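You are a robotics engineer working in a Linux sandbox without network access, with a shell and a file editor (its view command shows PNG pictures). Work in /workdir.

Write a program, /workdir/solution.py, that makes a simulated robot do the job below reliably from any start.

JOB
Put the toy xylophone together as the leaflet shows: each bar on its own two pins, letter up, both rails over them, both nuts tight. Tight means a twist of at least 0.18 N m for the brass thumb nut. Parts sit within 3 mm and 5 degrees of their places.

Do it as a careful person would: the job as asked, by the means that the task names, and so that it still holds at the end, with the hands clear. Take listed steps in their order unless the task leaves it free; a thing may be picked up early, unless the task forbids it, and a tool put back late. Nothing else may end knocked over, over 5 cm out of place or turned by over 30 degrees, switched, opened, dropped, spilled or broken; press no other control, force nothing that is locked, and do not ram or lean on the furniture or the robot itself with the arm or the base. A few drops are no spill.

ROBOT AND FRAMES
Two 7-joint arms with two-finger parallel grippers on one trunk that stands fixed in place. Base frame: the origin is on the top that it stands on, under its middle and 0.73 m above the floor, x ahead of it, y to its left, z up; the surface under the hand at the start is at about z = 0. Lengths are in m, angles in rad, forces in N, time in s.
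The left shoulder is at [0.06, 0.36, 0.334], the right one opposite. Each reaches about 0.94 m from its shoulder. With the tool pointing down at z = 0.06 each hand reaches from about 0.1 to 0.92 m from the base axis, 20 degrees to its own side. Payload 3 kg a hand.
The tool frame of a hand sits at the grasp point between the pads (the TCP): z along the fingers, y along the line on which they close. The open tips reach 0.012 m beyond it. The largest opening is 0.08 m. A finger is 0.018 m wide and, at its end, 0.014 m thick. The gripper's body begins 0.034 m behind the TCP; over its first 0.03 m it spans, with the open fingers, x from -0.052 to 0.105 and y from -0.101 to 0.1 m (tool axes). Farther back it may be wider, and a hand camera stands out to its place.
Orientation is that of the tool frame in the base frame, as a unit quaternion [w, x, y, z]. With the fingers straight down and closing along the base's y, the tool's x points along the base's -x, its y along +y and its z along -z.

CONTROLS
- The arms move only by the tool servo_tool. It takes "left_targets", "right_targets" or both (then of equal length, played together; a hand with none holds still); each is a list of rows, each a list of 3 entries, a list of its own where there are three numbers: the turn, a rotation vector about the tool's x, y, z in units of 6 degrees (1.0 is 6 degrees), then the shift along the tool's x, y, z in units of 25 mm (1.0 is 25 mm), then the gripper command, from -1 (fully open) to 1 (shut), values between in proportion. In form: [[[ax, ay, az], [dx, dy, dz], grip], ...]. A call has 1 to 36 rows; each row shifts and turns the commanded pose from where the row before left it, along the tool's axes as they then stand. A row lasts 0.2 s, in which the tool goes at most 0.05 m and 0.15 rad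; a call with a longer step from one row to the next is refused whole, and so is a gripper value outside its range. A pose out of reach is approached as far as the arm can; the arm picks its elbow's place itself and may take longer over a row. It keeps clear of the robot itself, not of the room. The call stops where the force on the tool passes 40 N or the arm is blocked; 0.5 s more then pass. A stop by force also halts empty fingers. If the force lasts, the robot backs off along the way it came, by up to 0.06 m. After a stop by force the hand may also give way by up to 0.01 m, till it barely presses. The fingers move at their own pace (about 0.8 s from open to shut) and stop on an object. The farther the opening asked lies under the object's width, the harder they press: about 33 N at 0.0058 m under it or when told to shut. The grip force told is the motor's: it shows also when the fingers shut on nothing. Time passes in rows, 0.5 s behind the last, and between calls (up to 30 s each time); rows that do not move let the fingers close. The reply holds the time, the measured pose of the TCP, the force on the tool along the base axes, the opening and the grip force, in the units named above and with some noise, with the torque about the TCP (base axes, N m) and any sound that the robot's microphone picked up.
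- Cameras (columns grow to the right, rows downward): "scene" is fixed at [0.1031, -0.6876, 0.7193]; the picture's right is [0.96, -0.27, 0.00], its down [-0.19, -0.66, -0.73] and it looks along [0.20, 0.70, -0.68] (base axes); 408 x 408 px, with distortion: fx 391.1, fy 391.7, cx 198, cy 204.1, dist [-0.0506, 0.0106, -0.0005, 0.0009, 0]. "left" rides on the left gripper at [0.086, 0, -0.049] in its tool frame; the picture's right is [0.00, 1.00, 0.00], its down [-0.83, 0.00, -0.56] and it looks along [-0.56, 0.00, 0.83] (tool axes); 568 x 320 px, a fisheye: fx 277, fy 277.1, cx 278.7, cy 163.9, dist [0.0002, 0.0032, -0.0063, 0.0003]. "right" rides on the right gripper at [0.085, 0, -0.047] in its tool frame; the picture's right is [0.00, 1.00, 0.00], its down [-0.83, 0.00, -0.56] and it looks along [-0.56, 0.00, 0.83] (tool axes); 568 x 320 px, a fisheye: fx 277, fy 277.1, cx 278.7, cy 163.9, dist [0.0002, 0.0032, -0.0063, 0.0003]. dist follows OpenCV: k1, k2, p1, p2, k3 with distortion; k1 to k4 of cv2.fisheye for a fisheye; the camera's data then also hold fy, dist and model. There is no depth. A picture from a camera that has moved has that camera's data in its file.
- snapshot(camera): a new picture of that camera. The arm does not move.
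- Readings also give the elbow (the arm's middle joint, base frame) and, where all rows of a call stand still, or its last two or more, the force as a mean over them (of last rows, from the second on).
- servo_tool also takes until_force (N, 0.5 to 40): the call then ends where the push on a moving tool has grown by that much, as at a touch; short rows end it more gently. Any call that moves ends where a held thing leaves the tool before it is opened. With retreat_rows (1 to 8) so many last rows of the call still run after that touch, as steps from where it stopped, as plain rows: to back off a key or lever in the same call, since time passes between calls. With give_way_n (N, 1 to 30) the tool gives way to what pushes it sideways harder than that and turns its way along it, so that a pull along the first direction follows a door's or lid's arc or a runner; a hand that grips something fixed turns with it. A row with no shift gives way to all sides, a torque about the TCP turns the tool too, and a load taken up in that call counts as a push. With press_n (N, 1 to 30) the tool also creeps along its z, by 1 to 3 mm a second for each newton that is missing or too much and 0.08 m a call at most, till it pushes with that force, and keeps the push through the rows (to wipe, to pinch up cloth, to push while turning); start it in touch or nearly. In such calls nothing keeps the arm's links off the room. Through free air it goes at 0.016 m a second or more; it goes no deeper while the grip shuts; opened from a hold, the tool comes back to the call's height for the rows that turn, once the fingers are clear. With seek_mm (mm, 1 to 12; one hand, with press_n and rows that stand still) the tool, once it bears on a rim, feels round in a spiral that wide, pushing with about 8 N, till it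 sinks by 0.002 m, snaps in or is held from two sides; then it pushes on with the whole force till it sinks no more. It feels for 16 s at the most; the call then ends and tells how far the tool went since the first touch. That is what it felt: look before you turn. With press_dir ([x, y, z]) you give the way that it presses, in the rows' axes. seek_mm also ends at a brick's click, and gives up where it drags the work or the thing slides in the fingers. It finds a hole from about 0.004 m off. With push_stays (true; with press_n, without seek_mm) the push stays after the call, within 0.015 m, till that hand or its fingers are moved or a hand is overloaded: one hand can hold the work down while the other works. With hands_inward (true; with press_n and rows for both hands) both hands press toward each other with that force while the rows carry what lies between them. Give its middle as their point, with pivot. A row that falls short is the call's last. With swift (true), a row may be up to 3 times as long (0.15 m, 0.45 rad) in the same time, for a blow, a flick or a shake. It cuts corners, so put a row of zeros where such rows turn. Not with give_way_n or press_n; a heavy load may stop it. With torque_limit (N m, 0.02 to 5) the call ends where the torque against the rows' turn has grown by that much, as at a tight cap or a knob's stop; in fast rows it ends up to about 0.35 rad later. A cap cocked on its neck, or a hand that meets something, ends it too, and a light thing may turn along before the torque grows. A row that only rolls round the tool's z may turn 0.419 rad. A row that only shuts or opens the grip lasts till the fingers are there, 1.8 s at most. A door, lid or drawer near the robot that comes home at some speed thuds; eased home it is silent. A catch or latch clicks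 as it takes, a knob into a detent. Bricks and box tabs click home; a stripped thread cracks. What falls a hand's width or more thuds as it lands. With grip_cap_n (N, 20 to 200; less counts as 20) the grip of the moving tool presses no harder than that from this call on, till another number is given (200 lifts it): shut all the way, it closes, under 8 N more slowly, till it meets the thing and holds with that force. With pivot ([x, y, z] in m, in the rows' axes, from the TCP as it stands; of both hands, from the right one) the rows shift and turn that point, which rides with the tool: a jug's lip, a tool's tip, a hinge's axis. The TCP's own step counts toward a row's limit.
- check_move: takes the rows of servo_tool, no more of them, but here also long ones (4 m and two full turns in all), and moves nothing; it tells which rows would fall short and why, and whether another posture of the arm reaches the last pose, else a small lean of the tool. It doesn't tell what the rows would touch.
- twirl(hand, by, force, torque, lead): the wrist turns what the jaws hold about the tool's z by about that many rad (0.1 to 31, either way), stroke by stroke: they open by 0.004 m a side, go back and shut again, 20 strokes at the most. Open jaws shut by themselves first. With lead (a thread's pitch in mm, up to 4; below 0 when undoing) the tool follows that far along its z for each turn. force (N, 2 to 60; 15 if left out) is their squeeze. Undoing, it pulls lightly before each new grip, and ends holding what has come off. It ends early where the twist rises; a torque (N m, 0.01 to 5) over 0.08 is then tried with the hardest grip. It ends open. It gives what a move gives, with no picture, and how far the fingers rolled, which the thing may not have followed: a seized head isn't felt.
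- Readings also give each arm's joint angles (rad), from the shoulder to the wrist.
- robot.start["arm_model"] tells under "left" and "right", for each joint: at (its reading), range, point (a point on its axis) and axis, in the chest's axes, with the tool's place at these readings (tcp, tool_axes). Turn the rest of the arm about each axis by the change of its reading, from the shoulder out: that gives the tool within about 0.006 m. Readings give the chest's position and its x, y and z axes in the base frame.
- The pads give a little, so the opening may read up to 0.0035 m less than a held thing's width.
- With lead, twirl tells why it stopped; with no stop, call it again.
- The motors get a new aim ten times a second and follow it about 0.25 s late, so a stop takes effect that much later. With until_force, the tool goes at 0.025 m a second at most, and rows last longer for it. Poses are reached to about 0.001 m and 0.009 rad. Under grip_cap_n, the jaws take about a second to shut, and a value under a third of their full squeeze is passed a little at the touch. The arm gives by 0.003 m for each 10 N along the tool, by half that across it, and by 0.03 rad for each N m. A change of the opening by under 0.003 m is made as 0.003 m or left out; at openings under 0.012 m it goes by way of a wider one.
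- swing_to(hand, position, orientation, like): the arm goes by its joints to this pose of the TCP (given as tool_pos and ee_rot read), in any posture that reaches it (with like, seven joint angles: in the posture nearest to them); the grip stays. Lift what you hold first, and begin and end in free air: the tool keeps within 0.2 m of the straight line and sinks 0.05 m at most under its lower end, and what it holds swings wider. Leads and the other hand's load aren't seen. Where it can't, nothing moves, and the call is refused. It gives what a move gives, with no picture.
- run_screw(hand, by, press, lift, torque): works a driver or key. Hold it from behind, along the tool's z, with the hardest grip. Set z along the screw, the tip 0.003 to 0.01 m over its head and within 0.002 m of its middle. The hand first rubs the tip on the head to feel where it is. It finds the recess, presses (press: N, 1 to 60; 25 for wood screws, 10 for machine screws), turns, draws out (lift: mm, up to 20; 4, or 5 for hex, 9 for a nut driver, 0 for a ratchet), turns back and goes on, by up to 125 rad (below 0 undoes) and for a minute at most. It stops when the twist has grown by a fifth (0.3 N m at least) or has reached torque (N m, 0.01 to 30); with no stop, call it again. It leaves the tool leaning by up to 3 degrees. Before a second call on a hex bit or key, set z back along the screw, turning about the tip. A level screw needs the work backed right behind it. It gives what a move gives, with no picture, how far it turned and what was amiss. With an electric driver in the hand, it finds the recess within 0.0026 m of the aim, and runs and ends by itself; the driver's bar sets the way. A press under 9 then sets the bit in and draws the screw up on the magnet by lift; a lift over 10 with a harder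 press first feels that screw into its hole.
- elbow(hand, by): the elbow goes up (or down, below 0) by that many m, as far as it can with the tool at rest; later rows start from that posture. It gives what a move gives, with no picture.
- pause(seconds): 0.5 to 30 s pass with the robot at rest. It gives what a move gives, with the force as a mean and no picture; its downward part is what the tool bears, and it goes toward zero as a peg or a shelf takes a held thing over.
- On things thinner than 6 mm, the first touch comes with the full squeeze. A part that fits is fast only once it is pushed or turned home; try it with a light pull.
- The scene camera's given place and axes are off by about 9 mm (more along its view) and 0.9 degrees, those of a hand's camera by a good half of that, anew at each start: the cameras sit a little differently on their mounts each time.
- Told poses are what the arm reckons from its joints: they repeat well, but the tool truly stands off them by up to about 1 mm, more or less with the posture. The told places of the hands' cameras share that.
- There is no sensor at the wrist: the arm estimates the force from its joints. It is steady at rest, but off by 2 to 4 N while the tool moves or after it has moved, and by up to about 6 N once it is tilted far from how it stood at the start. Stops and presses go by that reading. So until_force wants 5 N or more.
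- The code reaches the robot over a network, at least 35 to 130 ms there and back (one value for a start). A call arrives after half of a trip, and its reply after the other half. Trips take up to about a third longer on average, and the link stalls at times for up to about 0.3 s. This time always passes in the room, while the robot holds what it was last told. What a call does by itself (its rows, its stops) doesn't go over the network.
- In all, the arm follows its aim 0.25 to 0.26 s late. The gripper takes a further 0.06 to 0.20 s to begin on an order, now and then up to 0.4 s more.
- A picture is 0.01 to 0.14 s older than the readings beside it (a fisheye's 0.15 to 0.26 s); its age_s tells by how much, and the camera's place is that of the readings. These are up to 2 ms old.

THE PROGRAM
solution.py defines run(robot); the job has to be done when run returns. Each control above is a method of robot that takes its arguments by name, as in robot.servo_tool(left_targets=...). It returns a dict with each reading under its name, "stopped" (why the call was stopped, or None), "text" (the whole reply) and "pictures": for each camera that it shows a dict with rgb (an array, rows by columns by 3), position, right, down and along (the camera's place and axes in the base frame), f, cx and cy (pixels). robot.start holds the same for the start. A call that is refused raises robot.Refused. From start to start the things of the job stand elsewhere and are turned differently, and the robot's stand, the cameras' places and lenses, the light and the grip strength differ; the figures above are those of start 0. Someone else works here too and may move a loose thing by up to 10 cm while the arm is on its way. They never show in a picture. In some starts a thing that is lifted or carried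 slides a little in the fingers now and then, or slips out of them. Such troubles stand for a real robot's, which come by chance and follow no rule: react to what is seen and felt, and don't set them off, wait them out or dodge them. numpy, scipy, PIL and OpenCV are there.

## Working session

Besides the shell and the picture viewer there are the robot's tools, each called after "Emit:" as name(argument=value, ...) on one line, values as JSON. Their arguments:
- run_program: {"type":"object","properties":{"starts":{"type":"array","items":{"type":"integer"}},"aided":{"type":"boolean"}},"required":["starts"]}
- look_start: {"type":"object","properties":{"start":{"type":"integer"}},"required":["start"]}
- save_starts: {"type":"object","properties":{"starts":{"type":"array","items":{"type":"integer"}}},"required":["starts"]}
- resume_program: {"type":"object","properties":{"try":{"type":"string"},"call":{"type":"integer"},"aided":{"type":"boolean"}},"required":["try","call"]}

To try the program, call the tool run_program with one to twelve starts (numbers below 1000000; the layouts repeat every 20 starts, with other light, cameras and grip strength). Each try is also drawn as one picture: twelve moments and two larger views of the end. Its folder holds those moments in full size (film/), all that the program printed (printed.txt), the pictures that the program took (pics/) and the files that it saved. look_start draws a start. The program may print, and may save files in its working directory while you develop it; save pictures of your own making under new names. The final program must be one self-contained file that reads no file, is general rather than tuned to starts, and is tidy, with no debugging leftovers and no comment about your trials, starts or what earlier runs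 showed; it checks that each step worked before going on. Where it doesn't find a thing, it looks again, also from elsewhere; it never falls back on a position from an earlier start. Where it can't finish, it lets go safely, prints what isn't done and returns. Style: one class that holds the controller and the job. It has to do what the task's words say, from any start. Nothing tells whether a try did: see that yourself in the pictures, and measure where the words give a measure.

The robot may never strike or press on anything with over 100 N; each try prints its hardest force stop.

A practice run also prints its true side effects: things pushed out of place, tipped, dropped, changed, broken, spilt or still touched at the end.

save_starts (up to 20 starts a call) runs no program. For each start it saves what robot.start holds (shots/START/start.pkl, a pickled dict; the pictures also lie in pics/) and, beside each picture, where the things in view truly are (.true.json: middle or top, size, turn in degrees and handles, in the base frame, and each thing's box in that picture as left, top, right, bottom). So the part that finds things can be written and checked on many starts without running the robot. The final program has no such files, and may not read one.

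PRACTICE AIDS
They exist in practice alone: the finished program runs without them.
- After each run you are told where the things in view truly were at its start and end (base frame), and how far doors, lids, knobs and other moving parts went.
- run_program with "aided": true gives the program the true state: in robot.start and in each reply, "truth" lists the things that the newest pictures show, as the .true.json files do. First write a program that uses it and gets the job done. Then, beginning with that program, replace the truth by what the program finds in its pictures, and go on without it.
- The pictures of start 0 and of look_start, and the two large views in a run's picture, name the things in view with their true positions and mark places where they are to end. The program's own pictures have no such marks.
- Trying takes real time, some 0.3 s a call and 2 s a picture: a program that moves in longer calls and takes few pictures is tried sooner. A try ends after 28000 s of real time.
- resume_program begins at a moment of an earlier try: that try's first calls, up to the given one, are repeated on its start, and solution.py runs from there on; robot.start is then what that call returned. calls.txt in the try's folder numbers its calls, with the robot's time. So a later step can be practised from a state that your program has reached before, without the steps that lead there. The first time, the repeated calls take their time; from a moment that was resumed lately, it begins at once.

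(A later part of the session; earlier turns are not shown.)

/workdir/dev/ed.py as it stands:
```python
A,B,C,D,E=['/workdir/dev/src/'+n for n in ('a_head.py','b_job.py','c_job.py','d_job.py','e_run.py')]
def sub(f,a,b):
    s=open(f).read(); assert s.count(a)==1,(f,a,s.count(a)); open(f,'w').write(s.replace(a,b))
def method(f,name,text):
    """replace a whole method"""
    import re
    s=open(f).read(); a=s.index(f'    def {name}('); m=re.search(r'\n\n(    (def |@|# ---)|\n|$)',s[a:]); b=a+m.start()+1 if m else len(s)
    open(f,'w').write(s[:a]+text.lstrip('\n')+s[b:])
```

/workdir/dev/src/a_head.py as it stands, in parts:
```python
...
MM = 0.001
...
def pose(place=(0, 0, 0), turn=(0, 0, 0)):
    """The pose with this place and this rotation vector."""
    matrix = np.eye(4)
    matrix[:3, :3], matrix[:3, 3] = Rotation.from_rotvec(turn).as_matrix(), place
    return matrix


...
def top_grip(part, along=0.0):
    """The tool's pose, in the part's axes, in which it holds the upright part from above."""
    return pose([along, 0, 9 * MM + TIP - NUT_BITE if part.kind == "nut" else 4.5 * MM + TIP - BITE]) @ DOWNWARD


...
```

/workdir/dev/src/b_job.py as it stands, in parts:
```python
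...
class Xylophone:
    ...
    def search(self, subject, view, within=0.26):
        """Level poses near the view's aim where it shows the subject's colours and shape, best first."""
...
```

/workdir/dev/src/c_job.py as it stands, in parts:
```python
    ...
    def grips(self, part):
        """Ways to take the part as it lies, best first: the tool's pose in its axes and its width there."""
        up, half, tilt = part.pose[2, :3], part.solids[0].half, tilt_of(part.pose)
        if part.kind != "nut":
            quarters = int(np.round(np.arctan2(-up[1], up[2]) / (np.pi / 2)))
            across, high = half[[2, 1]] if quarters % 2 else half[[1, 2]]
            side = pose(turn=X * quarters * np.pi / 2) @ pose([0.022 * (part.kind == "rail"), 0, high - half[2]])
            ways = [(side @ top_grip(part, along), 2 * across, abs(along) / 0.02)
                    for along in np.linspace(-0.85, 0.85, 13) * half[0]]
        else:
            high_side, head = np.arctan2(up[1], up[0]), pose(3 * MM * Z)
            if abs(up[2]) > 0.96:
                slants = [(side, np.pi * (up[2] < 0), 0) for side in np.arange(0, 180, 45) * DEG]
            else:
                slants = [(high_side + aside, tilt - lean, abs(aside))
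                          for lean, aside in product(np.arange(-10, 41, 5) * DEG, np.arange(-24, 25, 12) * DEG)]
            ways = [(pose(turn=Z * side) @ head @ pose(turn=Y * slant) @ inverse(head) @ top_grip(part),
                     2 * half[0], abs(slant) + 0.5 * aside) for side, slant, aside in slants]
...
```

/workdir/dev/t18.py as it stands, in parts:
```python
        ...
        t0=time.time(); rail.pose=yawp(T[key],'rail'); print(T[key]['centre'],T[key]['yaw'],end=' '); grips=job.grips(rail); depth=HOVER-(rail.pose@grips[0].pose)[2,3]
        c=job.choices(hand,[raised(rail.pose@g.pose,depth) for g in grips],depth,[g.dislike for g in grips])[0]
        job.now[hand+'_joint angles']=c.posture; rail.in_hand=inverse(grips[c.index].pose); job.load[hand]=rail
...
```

View /tmp/a.png

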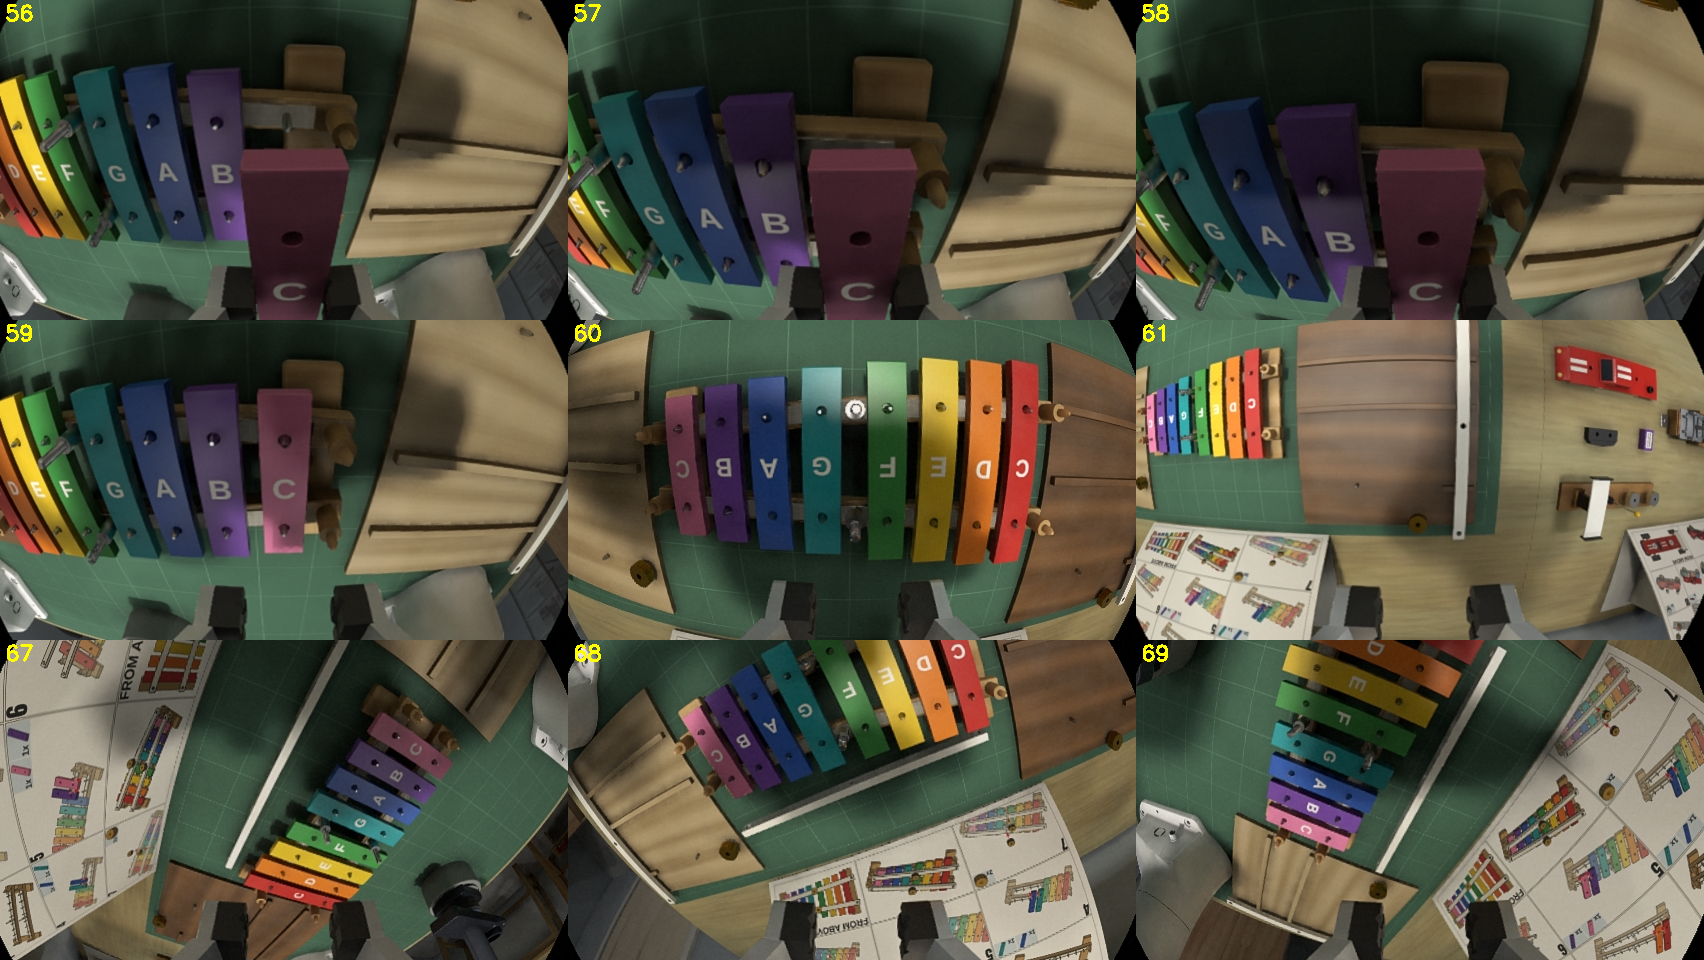

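```bash
cd /workdir/dev; cp -r src src_v5; python3 - <<'E'
from ed import *
sub(C,'''            side = pose(turn=X * quarters * np.pi / 2) @ pose([0.022 * (part.kind == "rail"), 0, high - half[2]])
            ways = [(side @ top_grip(part, along), 2 * across, abs(along) / 0.02)
                    for along in np.linspace(-0.85, 0.85, 13) * half[0]]
''','''            side = pose(turn=X * quarters * np.pi / 2) @ pose(Z * (high - half[2]))
            shares, rail = np.linspace(-0.9, 0.9, 15), part.kind == "rail"
            ways = [(side @ top_grip(part, along) @ pose(Z * deeper), 2 * across,
                     abs(along) / (0.01 if rail else 0.02) + (rail and not deeper))
                    for along in shares * np.abs(shares) ** 0.5 * half[0] for deeper in {0, 4.5 * MM * rail}]
''')
E
sed -i 's/c=job.choices(hand,\[raised(rail.pose@g.pose,depth) for g in grips\],depth,\[g.dislike for g in grips\])\[0\]/&; print(grips[c.index].pose[:3,3]*1000,round(c.cost,1),end=" ")/' t18.py; time python3 t18.py 1 12 0 5 9 17
```

```text
rest [[196.   401.57 242.88 171.12 202.71]] [0.46 0.42 0.36]
[0.3, 0.425, 0.021] 0.0 [0.  0.  5.5] 3.4 1 left tries 0 legs 5 [-1.5  0.2  1.4  2.7  2.6 -0.5  0.4] [-0.4 -0.6  1.7  2.7  1.1  0.7 -1.1] room [ 12. 105.  68. 162.  72.] own [12. 42. 50.] tilt 21 z 0.13 8s
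[0.291, -0.393, 0.021] 1.0 [0.  0.  5.5] 3.8 1 right tries 0 legs 6 [ 1.2  0.2 -1.5  2.7 -2.6 -0.4 -0.8] [ 1.3  0.1 -0.2  2.6  0.1  0.4 -0.6] room [  8. 167.  75. 134.  93.] own [-11. 136.  29.] tilt 21 z 0.13 8s
[0.299, 0.36, 0.021] 0.0 [0.  0.  5.5] 3.6 12 left tries 0 legs 5 [-1.2  0.2  1.4  2.7  2.6 -0.4 -2.5] [-0.6 -0.4  1.9  2.6  0.7  0.6 -0.8] room [  9.  86.  60. 136.  61.] own [-10.  52.  43.] tilt 21 z 0.13 8s
[0.279, -0.451, 0.021] -3.0 [0.  0.  5.5] 3.7 12 right tries 0 legs 6 [ 0.9  0.2 -1.4  2.7 -2.6 -0.4 -0.9] [ 2.4 -1.1 -1.6  2.6 -1.4  1.2  0.3] room [ 10. 224.  64. 130.  83.] own [  1. 184.  14.] tilt 23 z 0.13 7s
[0.35, 0.475, 0.021] 0.0 [0.  0.  5.5] 1.8 0 left tries 0 legs 4 [-1.6 -1.1  1.6  2.9  1.4  1.2 -1.3] [-0.6 -0.6  1.8  2.6  1.   0.7 -2.6] room [ 18.  94.  50. 141.  60.] own [76. 46. 31.] tilt 2 z 0.12 4s
[0.332, -0.365, 0.021] -4.0 [0.  0.  5.5] 3.0 0 right tries 0 legs 5 [-1.   0.3  1.2  2.6  2.6 -0.5  0.7] [-0.8 -0.5  2.   2.5  0.8  0.6  0.5] room [ 10.  71.  79. 180.  65.] own [22. 51. 48.] tilt 21 z 0.13 5s
[0.35, 0.425, 0.021] 0.0 [0.  0.  5.5] 2.3 5 left tries 0 legs 3 [-1.4 -1.1  1.5  2.9  1.4  1.2 -1.1] [-0.5 -0.7  1.7  2.6  1.1  0.8 -1.3] room [ 18. 111.  38. 137.  77.] own [54. 45. 17.] tilt 3 z 0.12 4s
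[0.35, -0.404, 0.021] 0.0 [0.  0.  5.5] 2.5 5 right tries 0 legs 2 [-1.3 -1.2  1.6  2.9  1.5  1.2 -1.1] [-0.7 -1.   1.7  2.4  1.3  1.  -1.3] room [ 17. 111.  33. 135.  78.] own [46. 48. 14.] tilt 3 z 0.13 4s
[0.35, 0.425, 0.021] 0.0 [0.  0.  5.5] 2.3 9 left tries 0 legs 3 [-1.4 -1.1  1.5  2.9  1.4  1.2 -1.1] [-0.4 -0.7  1.7  2.6  1.1  0.7 -1.2] room [ 17. 107.  36. 138.  90.] own [54. 42. 17.] tilt 3 z 0.12 3s
[0.346, -0.417, 0.021] 2.0 [0.  0.  5.5] 2.7 9 right tries 0 legs 2 [-1.3 -1.1  1.5  2.9  1.5  1.2 -1.1] [-0.7 -0.8  1.8  2.5  1.2  0.9 -1.3] room [ 17. 106.  46. 153.  56.] own [49. 47. 12.] tilt 1 z 0.13 4s
[0.35, 0.425, 0.021] 0.0 [0.  0.  5.5] 2.5 17 left tries 0 legs 2 [-1.4 -1.1  1.5  2.9  1.4  1.2 -1.1] [-1.  -1.1  1.8  2.3  1.3  1.1 -1.8] room [ 18. 154.  40. 137.  53.] own [ 54. 107.  17.] tilt 3 z 0.12 3s
[0.35, -0.405, 0.021] 0.0 [0.  0.  5.5] 2.5 17 right tries 0 legs 2 [-1.3 -1.2  1.6  2.9  1.5  1.2 -1.1] [-0.8 -1.   1.7  2.4  1.3  1.1 -1.1] room [ 18. 109.  44. 155. 105.] own [47. 50. 14.] tilt 2 z 0.13 3s
real	1m0.492s
user	1m8.473s
sys	0m0.502s
```

```bash
cd /workdir/dev; grep -n "set_down" ../runs/027_start1/out.txt; awk '/>put_on keeper rail/{f=1} f' ../runs/027_start1/out.txt | grep -v "TRUTH\|NOTE head\|stops so far" | grep -v "fit#" | cut -c1-200 | head -120
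```

```text
618:    >set_down right t=932.0 n=590
627:    <set_down None
675:  >set_down left t=1008.3 n=638
682:  <set_down None
1175:>set_down left t=1385.9 n=810
1176:<set_down None
1177:>set_down right t=1385.9 n=810
1178:<set_down None
>put_on keeper rail t=770.4 n=490
  >pick keeper rail t=770.4 n=490
     travel left 1 [319.9 424.2 115.1] q [ 0.8  0.3 -1.2  2.6 -2.6 -0.5 -0.9] risk [1.2] calls 4 cpu 3.7
     slide True [321.6 424.6  65.9] err [ 0.6 -0.2  0.1] [0.0, 0.11, 0.23] F [0.3, 3.3, 4.2] op 0.0312 q [ 0.4  0.3 -0.8  2.7 -2.3 -0.4 -1.2]
     slide True [321.6 424.7  31.1] err [-0.6 -0.7 -0.5] [0.0, 0.23, 0.12] F [-0.2, 2.6, 1.4] op 0.0312 q [ 0.1  0.4 -0.6  2.7 -2.2 -0.2 -1.4]
     slide True [321.  424.1 115. ] err [-0.7  0.4 -0.7] [-0.11, -0.11, 0.11] F [-0.3, 0.0, -0.1] op 0.0151 q [ 0.8  0.3 -1.2  2.6 -2.6 -0.5 -0.9]
  <pick left
  >place left keeper rail t=793.3 n=504
    >line_up left keeper rail t=793.3 n=504
       travel left 0 [230.8 -12.9 115. ] q [-0.5  0.9  1.5  2.6 -1.3  1.  -2.6] risk [0.3] calls 8 cpu 2.7
       slide True [231.6 -10.6  99.5] err [-0.3  0.4  0.1] [0.15, -0.3, -0.22] F [-0.1, 1.4, 2.5] op 0.0149 q [-0.4  0.9  1.4  2.6 -1.3  1.  -2.6]
       slide True [231.5 -11.1  90.7] err [-0.1  0.4 -0.5] [-0.22, 0.06, -0.26] F [-0.6, 2.0, 3.5] op 0.0149 q [-0.4  0.9  1.4  2.6 -1.3  1.  -2.6]
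       slide True [231.6 -11.4  87.3] err [ 0.1 -0.7  0.7] [0.02, 0.23, 0.33] F [-1.2, 2.1, 2.9] op 0.0149 q [-0.4  0.9  1.4  2.6 -1.3  1.  -2.6]
     slide True [231.6 -11.4  64.3] err [ 0.1 -0.4 -0.2] [0.12, -0.01, 0.0] F [0.2, -1.9, 3.4] op 0.0149 q [-0.3  1.   1.3  2.5 -1.4  0.9 -2.6]
     slide True [231.7 -11.5 115. ] err [-0.4  0.5 -0.7] [0.0, -0.0, 0.0] F [-0.2, 1.3, 0.8] op 0.0228 q [-0.5  0.9  1.5  2.6 -1.3  1.  -2.6]
  <place True
  >check_seat keeper rail  t=822.2 n=526
  <check_seat None
<put_on None
>put_on keeper rail t=822.2 n=526
  >pick keeper rail t=822.2 n=526
     swing 1 tilt 35 36 33 rot 46 z 0.22 0.17 0.17 dev 0.01 [-0.7 -0.1  0.5  2.6  1.3  0.4  0.1] [-0.3  0.2  0.4 -0.   0.7 -0.4  0.2] [ 490.1 -490.5  170. ] err 0.36
     travel right 1 [ 311.4 -393.2  114.4] q [-1.2  0.2  1.2  2.7  2.6 -0.5  0.5] risk [1.1] calls 4 cpu 2.2
      MOVED keeper rail (array([ 0.3, -0.4,  0. ]), 1.0) [0.23, 0.009, 0.053] -85.0 0
      MOVED keeper rail (array([0.2, 0. , 0.1]), -85.0) [0.291, -0.393, 0.021] 1.0 0
     slide True [ 312.2 -393.2   65.3] err [-0.3  0.2  0.3] [0.0, -0.23, -0.14] F [-0.2, -1.4, 0.5] op 0.0307 q [-0.8  0.3  0.9  2.7  2.3 -0.3  0.8]
      MOVED keeper rail (array([ 0.3, -0.4,  0. ]), 1.0) [0.23, 0.009, 0.053] -85.0 0
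      MOVED keeper rail (array([0.2, 0. , 0.1]), -85.0) [0.291, -0.393, 0.021] 1.0 0
     slide True [ 312.  -393.3   30.2] err [-0.1 -0.2 -0.7] [0.12, -0.11, 0.2] F [1.9, -1.4, 0.8] op 0.0307 q [-0.3  0.3  0.5  2.7  2.1 -0.2  1.1]
     STOP servo_tool stopped in row 6 (right hand): the held thing left the tool; the commanded pose is now the measured one
     slide False [ 311.8 -393.5  115. ] err [ -0.6  -0.5 -23.2] [-0.11, -0.12, -0.0] F [2.0, -0.7, -0.4] op 0.0 q [-1.   0.3  1.1  2.7  2.5 -0.4  0.6]
     slide True [ 311.3 -394.   115. ] err [-0.4  0.6  0.1] [-0.11, -0.0, -0.0] F [0.0, -0.5, -0.7] op 0.0229 q [-1.3  0.2  1.3  2.7  2.6 -0.4  0.5]
  <pick None
  >measure keeper rail t=850.0 n=544
     travel right 10 [ 351.7 -529.9  248.8] q [-1.1 -0.4  0.5  2.7  0.4  1.1 -2.9] risk [0.1] calls 3 cpu 1.8
     travel right 14 [ 336.3 -372.4  187.9] q [-1.2 -1.   1.4  2.7  0.7  1.4 -1. ] risk [0.1] calls 2 cpu 3.0
      MOVED keeper rail (array([ 0.3, -0.4,  0. ]), 2.0) [0.23, 0.009, 0.053] -85.0 0
      MOVED keeper rail (array([0.2, 0. , 0.1]), -85.0) [0.296, -0.393, 0.021] 2.0 0
     swing 0 tilt 30 30 21 rot 69 z 0.19 0.19 0.23 dev 0.00 [-1.2 -1.   1.4  2.7  0.7  1.4 -1. ] [ 0.2 -0.1 -0.1 -0.1  0.1  0.   1.3] [ 377.7 -290.2  231.8] err 0.29
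     travel right 2 [ 353.2 -259.4  248.7] q [-1.4  1.3  2.   2.7 -1.   1.8 -3. ] risk [0.2] calls 10 cpu 3.7
      MOVED keeper rail (array([ 0.3, -0.4,  0. ]), 2.0) [0.23, 0.009, 0.053] -85.0 0
      MOVED keeper rail (array([0.2, 0. , 0.1]), -85.0) [0.296, -0.393, 0.021] 2.0 0
  <measure True
  >pick keeper rail t=883.4 n=565
     travel right 0 [ 317.8 -393.8  114.9] q [-1.3  0.3  1.3  2.7  2.5 -0.5 -2.6] risk [1.1] calls 4 cpu 3.2
      MOVED keeper rail (array([ 0.3, -0.4,  0. ]), 2.0) [0.23, 0.009, 0.053] -85.0 0
      MOVED keeper rail (array([0.2, 0. , 0.1]), -85.0) [0.296, -0.393, 0.021] 2.0 0
     slide True [ 318.1 -393.    64.8] err [-0.7 -0.2 -0.2] [0.11, 0.0, 0.02] F [0.0, -0.2, 0.9] op 0.03 q [-0.8  0.3  0.9  2.7  2.2 -0.3 -2.2]
      MOVED keeper rail (array([ 0.3, -0.4,  0. ]), 2.0) [0.23, 0.009, 0.053] -85.0 0
      MOVED keeper rail (array([0.2, 0. , 0.1]), -85.0) [0.296, -0.393, 0.021] 2.0 0
     slide True [ 318.4 -392.8   29.8] err [-0.5 -0.3  0.2] [0.11, 0.0, 0.05] F [0.3, -0.9, 0.3] op 0.03 q [-0.4  0.4  0.6  2.7  2.  -0.2 -1.9]
     slide True [ 317.9 -393.2  115. ] err [ 1.   0.2 -0.8] [-0.12, 0.11, -0.11] F [0.7, -0.4, -1.0] op 0.0151 q [-1.2  0.3  1.3  2.7  2.5 -0.5 -2.6]
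  <pick right
  >place right keeper rail t=917.2 n=578
    >line_up right keeper rail t=917.2 n=578
       travel right 1 [299.7  33.3 115. ] q [-0.8 -0.6  1.9  2.5  1.   0.7 -1.2] risk [0.2] calls 7 cpu 2.3
       slide True [296.5  31.4  99.2] err [-0.1 -0.5 -0.5] [0.21, 0.42, -0.96] F [-0.3, -0.7, 0.9] op 0.0151 q [-0.8 -0.7  1.9  2.4  0.8  0.9 -1. ]
      MOVED xylophone frame (array([0.3, 0. , 0. ]), -90.0) [0.257, 0.008, 0.035] -91.0 0
    <line_up None
    >set_down right t=932.0 n=590
       slide True [296.2  31.  120.9] err [-0.4 -0.1  0.2] [-0.0, 0.0, -0.0] F [-0.5, 0.1, -1.3] op 0.0151 q [-0.8 -0.7  1.9  2.4  0.8  0.9 -1. ]
       travel right 0 [343.6 -59.2 224.5] q [-0.8 -0.9  1.4  2.4  1.   1.5  0. ] risk [0.1] calls 3 cpu 1.2
       swing 0 tilt 18 18 10 rot 38 z 0.12 0.12 0.13 dev 0.00 [-0.8 -0.9  1.7  2.4  0.9  1.1 -0.7] [-0.2 -0.1  0.1 -0.3  0.1  0.  -0.6] [395.   33.7 125. ] err 0.19
       travel right 1 [394.8  33.6 125.2] q [-1.3 -0.5  2.2  2.2  0.5  0.8 -1. ] risk [1.1] calls 9 cpu 6.9
       slide True [395.   33.7  50.1] err [ 0.4 -0.4 -0.6] [-0.04, -0.22, -0.39] F [0.0, -1.0, 0.9] op 0.0151 q [-1.4 -0.7  2.3  2.2  0.6  0.7 -1.1]
       slide True [395.   33.7  34.1] err [-0.4  0.2  0.5] [0.04, 0.07, 0.24] F [0.4, 1.2, 1.6] op 0.0151 q [-1.4 -0.7  2.4  2.2  0.7  0.7 -1.1]
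       slide True [394.4  33.8 115. ] err [ 0.   0.8 -0.6] [-0.0, 0.0, -0.0] F [1.0, 1.0, -0.6] op 0.0231 q [-1.3 -0.6  2.2  2.2  0.5  0.8 -1. ]
    <set_down None
  <place False
  >measure keeper rail t=961.9 n=608
     travel left 0 [370.7 -39.3 224.1] q [-0.8 -0.9  1.5  2.3  1.   1.2  1.3] risk [0.] calls 3 cpu 0.8
     travel left 8 [344.2 -12.8 223.9] q [-0.6 -0.9  1.4  2.4  1.   1.2  0.7] risk [0.] calls 1 cpu 0.8
      MOVED keeper rail (array([0.4, 0. , 0. ]), 90.0) [0.223, 0.009, 0.053] -88.0 0
      MOVED keeper rail (array([0.2, 0. , 0.1]), -88.0) [0.395, 0.012, 0.005] 90.0 0
     travel left 8 [372.   60.4 224.1] q [-0.6 -0.9  1.4  2.5  1.   1.2 -1.1] risk [0.] calls 1 cpu 0.7
      MOVED keeper rail (array([0.4, 0. , 0. ]), 90.0) [0.223, 0.009, 0.053] -88.0 0
      MOVED keeper rail (array([0.2, 0. , 0.1]), -88.0) [0.395, 0.012, 0.005] 90.0 0
  <measure True
  >pick keeper rail t=982.8 n=622
     swing 0 tilt 3 4 3 rot 9 z 0.19 0.12 0.12 dev 0.01 [-0.8 -0.9  1.7  2.2  1.   1.1 -1.1] [-0.2 -0.1  0.3 -0.3  0.1 -0.  -0.1] [ 393.9 -142.1  115. ] err 0.13
     travel left 0 [ 393.5 -142.   114.7] q [-1.4 -0.7  2.3  2.   0.6  0.7 -1. ] risk [0.3] calls 7 cpu 1.8
      MOVED keeper rail (array([0.4, 0. , 0. ]), 90.0) [0.223, 0.009, 0.053] -88.0 0
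      MOVED keeper rail (array([0.2, 0. , 0.1]), -88.0) [0.395, 0.012, 0.005] 90.0 0
     slide True [ 395.  -141.6   49. ] err [ 0.9 -0.1  0.7] [0.0, -0.16, 0.26] F [-0.5, 0.0, 2.3] op 0.0298 q [-1.5 -0.8  2.5  1.9  0.8  0.7 -1.1]
      MOVED keeper rail (array([0.4, 0. , 0. ]), 90.0) [0.223, 0.009, 0.053] -88.0 0
      MOVED keeper rail (array([0.2, 0. , 0.1]), -88.0) [0.395, 0.012, 0.005] 90.0 0
     slide True [ 395.  -141.9   14.1] err [-0.4  0.1 -0.5] [0.0, -0.16, 0.08] F [0.3, -0.5, 1.6] op 0.0298 q [-1.5 -0.9  2.5  1.9  0.8  0.7 -1.1]
     slide True [ 394.7 -141.8  115. ] err [-0.6  0.2  0.2] [0.32, -0.32, -0.0] F [-0.2, 0.8, -0.7] op 0.0154 q [-1.4 -0.7  2.4  2.   0.7  0.8 -1. ]
  <pick left
  >set_down left t=1008.3 n=638
     travel left 0 [343.5  60.4 224.6] q [-0.8 -0.9  1.4  2.4  1.   1.6 -0. ] risk [0.] calls 4 cpu 2.5
     travel left None [343.5  60.6 224.3] q [-0.8 -0.9  1.4  2.4  1.   1.6 -0. ] risk [0.] calls 0 cpu 2.8
     STOP servo_tool stopped in row 12 (left hand): the force on the tool changed by as much as was asked; the commanded pose now l
     slide False [343.5  60.6  12. ] err [-1.1 -0.4 32.7] [0.11, 0.0, -0.02] F [2.6, 1.7, 4.8] op 0.0154 q [-1.1 -0.9  2.   2.4  1.3  1.2 -0.1]
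     slide True [341.4  60.4 115. ] err [ 0.   0.4 -0.7] [0.0, -0.11, -0.0] F [0.6, 1.1, 2.4] op 0.0234 q [-1.  -0.8  1.7  2.4  1.1  1.3 -0. ]
  <set_down None
  >measure keeper rail t=1034.3 n=648
     travel left 8 [217.    9.6 224.3] q [-0.7  1.   1.9  2.6 -1.   1.2 -2.4] risk [0.1] calls 3 cpu 0.7
      MOVED orange tone bar (array([0.3, 0.1, 0. ]), -91.0) [0.26, 0.093, 0.044] -89.0 10
     travel left 8 [144.3  36.7 224.2] q [ 0.8 -0.6  0.6  2.9  0.4  0.8  1.5] risk [0.6] calls 4 cpu 0.9
      MOVED keeper rail (array([0.2, 0.1, 0.1]), 178.0) [0.222, 0.009, 0.058] -88.0 10
      MOVED keeper rail (array([0.2, 0. , 0.1]), -88.0) [0.171, 0.06, 0.055] 178.0 19
     travel left 0 [218.2 109.4 224.1] q [ 0.  -1.2  1.1  2.9  1.   1.3 -1.8] risk [0.7] calls 3 cpu 0.8
      MOVED keeper rail (array([0.2, 0.1, 0.1]), 178.0) [0.222, 0.009, 0.058] -88.0 10
      MOVED keeper rail (array([0.2, 0. , 0.1]), -88.0) [0.171, 0.06, 0.055] 178.0 19
  <measure False
  >locate keeper rail t=1060.1 n=664
     travel left 0 [237.3  41.9 263.7] q [-0.4 -1.1  1.2  2.5  1.   1.7  0.1] risk [0.] calls 2 cpu 0.7
      MOVED keeper rail (array([0.2, 0.1, 0.1]), 178.0) [0.222, 0.009, 0.058] -88.0 10
      MOVED keeper rail (array([0.2, 0. , 0.1]), -88.0) [0.171, 0.06, 0.055] 178.0 19
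    >measure keeper rail t=1081.6 n=668
       travel left 8 [191.6  10.9 223.9] q [-0.7  1.   1.9  2.7 -1.   1.2 -2.3] risk [0.1] calls 4 cpu 0.8
      MOVED keeper rail (array([0.2, 0.1, 0.1]), 178.0) [0.222, 0.009, 0.058] -88.0 10
      MOVED keeper rail (array([0.2, 0. , 0.1]), -88.0) [0.171, 0.06, 0.055] 178.0 19
       travel left 4 [174.2  59.1 203.3] q [-0.1 -1.   1.2  2.7  1.   1.5 -0.1] risk [0.1] calls 4 cpu 1.1
      MOVED keeper rail (array([0.2, 0.1, 0.1]), 178.0) [0.222, 0.009, 0.058] -88.0 10
      MOVED keeper rail (array([0.2, 0. , 0.1]), -88.0) [0.171, 0.06, 0.055] 178.0 19
       swing 0 tilt 15 15 15 rot 40 z 0.20 0.20 0.20 dev 0.00 [-0.1 -1.   1.2  2.7  1.   1.5 -0.1] [-0.  -0.2  0.1 -0.1 -0.   0.1 -0.7] [171.5  56.2 203.4] err 0.21
       travel left 12 [171.1  56.4 202.9] q [ 0.8 -0.4  0.4  2.7  0.2  1.  -0.1] risk [0.2] calls 8 cpu 4.1
      MOVED keeper rail (array([0.2, 0.1, 0.1]), 178.0) [0.222, 0.009, 0.058] -88.0 10
```

```bash
cd /workdir/runs; python3 - <<'E'
import glob,re
for f in sorted(glob.glob('0[12]*/out.txt')):
    L=open(f).read().split('\n')
    for i,l in enumerate(L):
        if 'held thing left' in l:
            ctx=[x.strip() for x in L[max(0,i-40):i] if re.search(r'>(pick|line_up|set_down|place)',x)][-1:]
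            for j in range(i,min(len(L),i+400)):
                if '<measure' in L[j]:
                    fits=[x.strip() for x in L[i:j] if 'fit#' in x]
                    best=max(fits,key=lambda x:float(re.search(r' (\d\.\d\d) ',x).group(1))) if fits else ''
                    print(f[:-8],ctx[0][:28] if ctx else '',l.split()[1],L[j].strip(),best.split(' d ')[0][10:]); break
E
```

```text
013_start8 >pick green bar t=226.5 n=16 servo_tool <measure True  green bar 0.96 [ 285.7 -217.4   20.8] r[-0.1 -0.  13.3]
013_start8 >line_up left blue bar t=386 servo_tool <measure True 3 purple bar 0.97 [ 292.5 -268.3   20.2] r[ -0.1   0.1 178.2]
020_start8 >pick yellow bar t=186.7 n=1 servo_tool <measure False 
025_start0 >line_up left keeper rail t= swing_to <measure True 5 keeper rail 0.98 [392.5 426.9  16.8] r[-0.4  2.7  3.3]
025_start0 >line_up left keeper rail t= stopped <measure True 5 keeper rail 0.98 [392.5 426.9  16.8] r[-0.4  2.7  3.3]
025_start1 >line_up left yellow bar t=3 swing_to <measure True 8 yellow bar 0.96 [353.9 333.4  12.7] r[-4.1 -1.6 42.6]
025_start1 >line_up left yellow bar t=3 stopped <measure True 8 yellow bar 0.96 [353.9 333.4  12.7] r[-4.1 -1.6 42.6]
025_start1 >pick green bar t=487.1 n=35 servo_tool <measure True 9 green bar 0.93 [ 229.1 -194.1   20.5] r[ 1.4  0.  -1.5]
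025_start1 >pick keeper rail t=1067.0 n servo_tool <measure False 16 keeper rail 0.14 [ 247.8 -538.2   41.8] r[-32.5  16.5 -16.1]
025_start2 >pick keeper rail t=480.5 n= servo_tool <measure True 5 keeper rail 0.98 [370.9 424.9  20.4] r[-0.3 -0.1  1.3]
025_start3 >pick thumb nut t=825.3 n=62 servo_tool <measure True 9 thumb nut 0.95 [ 396.7 -285.6   16.8] r[-0.5  0.9 -0. ]
025_start7 >line_up left keeper rail t= swing_to <measure True 5 keeper rail 0.98 [406.2 298.8  15.4] r[  2.5   1.8 -51. ]
025_start7 >line_up left keeper rail t= stopped <measure True 5 keeper rail 0.98 [406.2 298.8  15.4] r[  2.5   1.8 -51. ]
025_start8 >set_down right t=845.9 n=60 swing_to <measure True 5 thumb nut 0.73 [ 495.5 -244.1   12.3] r[ 20.   90.9 -19.5]
025_start8 >set_down right t=845.9 n=60 stopped <measure True 5 thumb nut 0.73 [ 495.5 -244.1   12.3] r[ 20.   90.9 -19.5]
026_start12 >line_up left keeper rail t= swing_to <measure False 9 keeper rail 0.22 [323.7  30.6  38.3] r[-29.1  15.5 -40.5]
026_start12 >line_up left keeper rail t= stopped <measure False 9 keeper rail 0.22 [323.7  30.6  38.3] r[-29.1  15.5 -40.5]
026_start12 >line_up left keeper rail t= swing_to <measure True 03 keeper rail 0.72 [121.9  17.5  31.4] r[ 9.3 -6.7 38.4]
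026_start12 >line_up left keeper rail t= stopped <measure True 03 keeper rail 0.72 [121.9  17.5  31.4] r[ 9.3 -6.7 38.4]
026_start12 >pick keeper rail t=1040.3 n servo_tool <measure False 08 keeper rail 0.42 [201.6  -3.7 146.1] r[ 94.7  16.4 -49.7]
027_start1 >pick keeper rail t=822.2 n= servo_tool <measure True 1 keeper rail 0.96 [ 295.7 -394.1   19.6] r[-0.3 -0.1  1.6]
027_start17 >line_up left yellow bar t=2 swing_to <measure True  yellow bar 0.95 [404.6  89.7  43.7] r[55.8 17.2 30.8]
027_start17 >line_up left yellow bar t=2 stopped <measure True  yellow bar 0.95 [404.6  89.7  43.7] r[55.8 17.2 30.8]
027_start17 >pick thumb nut t=779.3 n=52 servo_tool <measure True 4 thumb nut 0.75 [470.7 352.3  21.4] r[ 110.5   28.9 -111. ]
027_start17 >set_down left t=909.3 n=600 swing_to <measure True 06 thumb nut 0.76 [378.9  80.4  53.2] r[ 11.9  99.2 -12.2]
027_start17 >set_down left t=909.3 n=600 stopped <measure True 06 thumb nut 0.76 [378.9  80.4  53.2] r[ 11.9  99.2 -12.2]
027_start19 >pick keeper rail t=542.6 n= servo_tool <measure True 5 keeper rail 0.97 [351.1 426.8  20.1] r[-0.1 -0.  -1. ]
```

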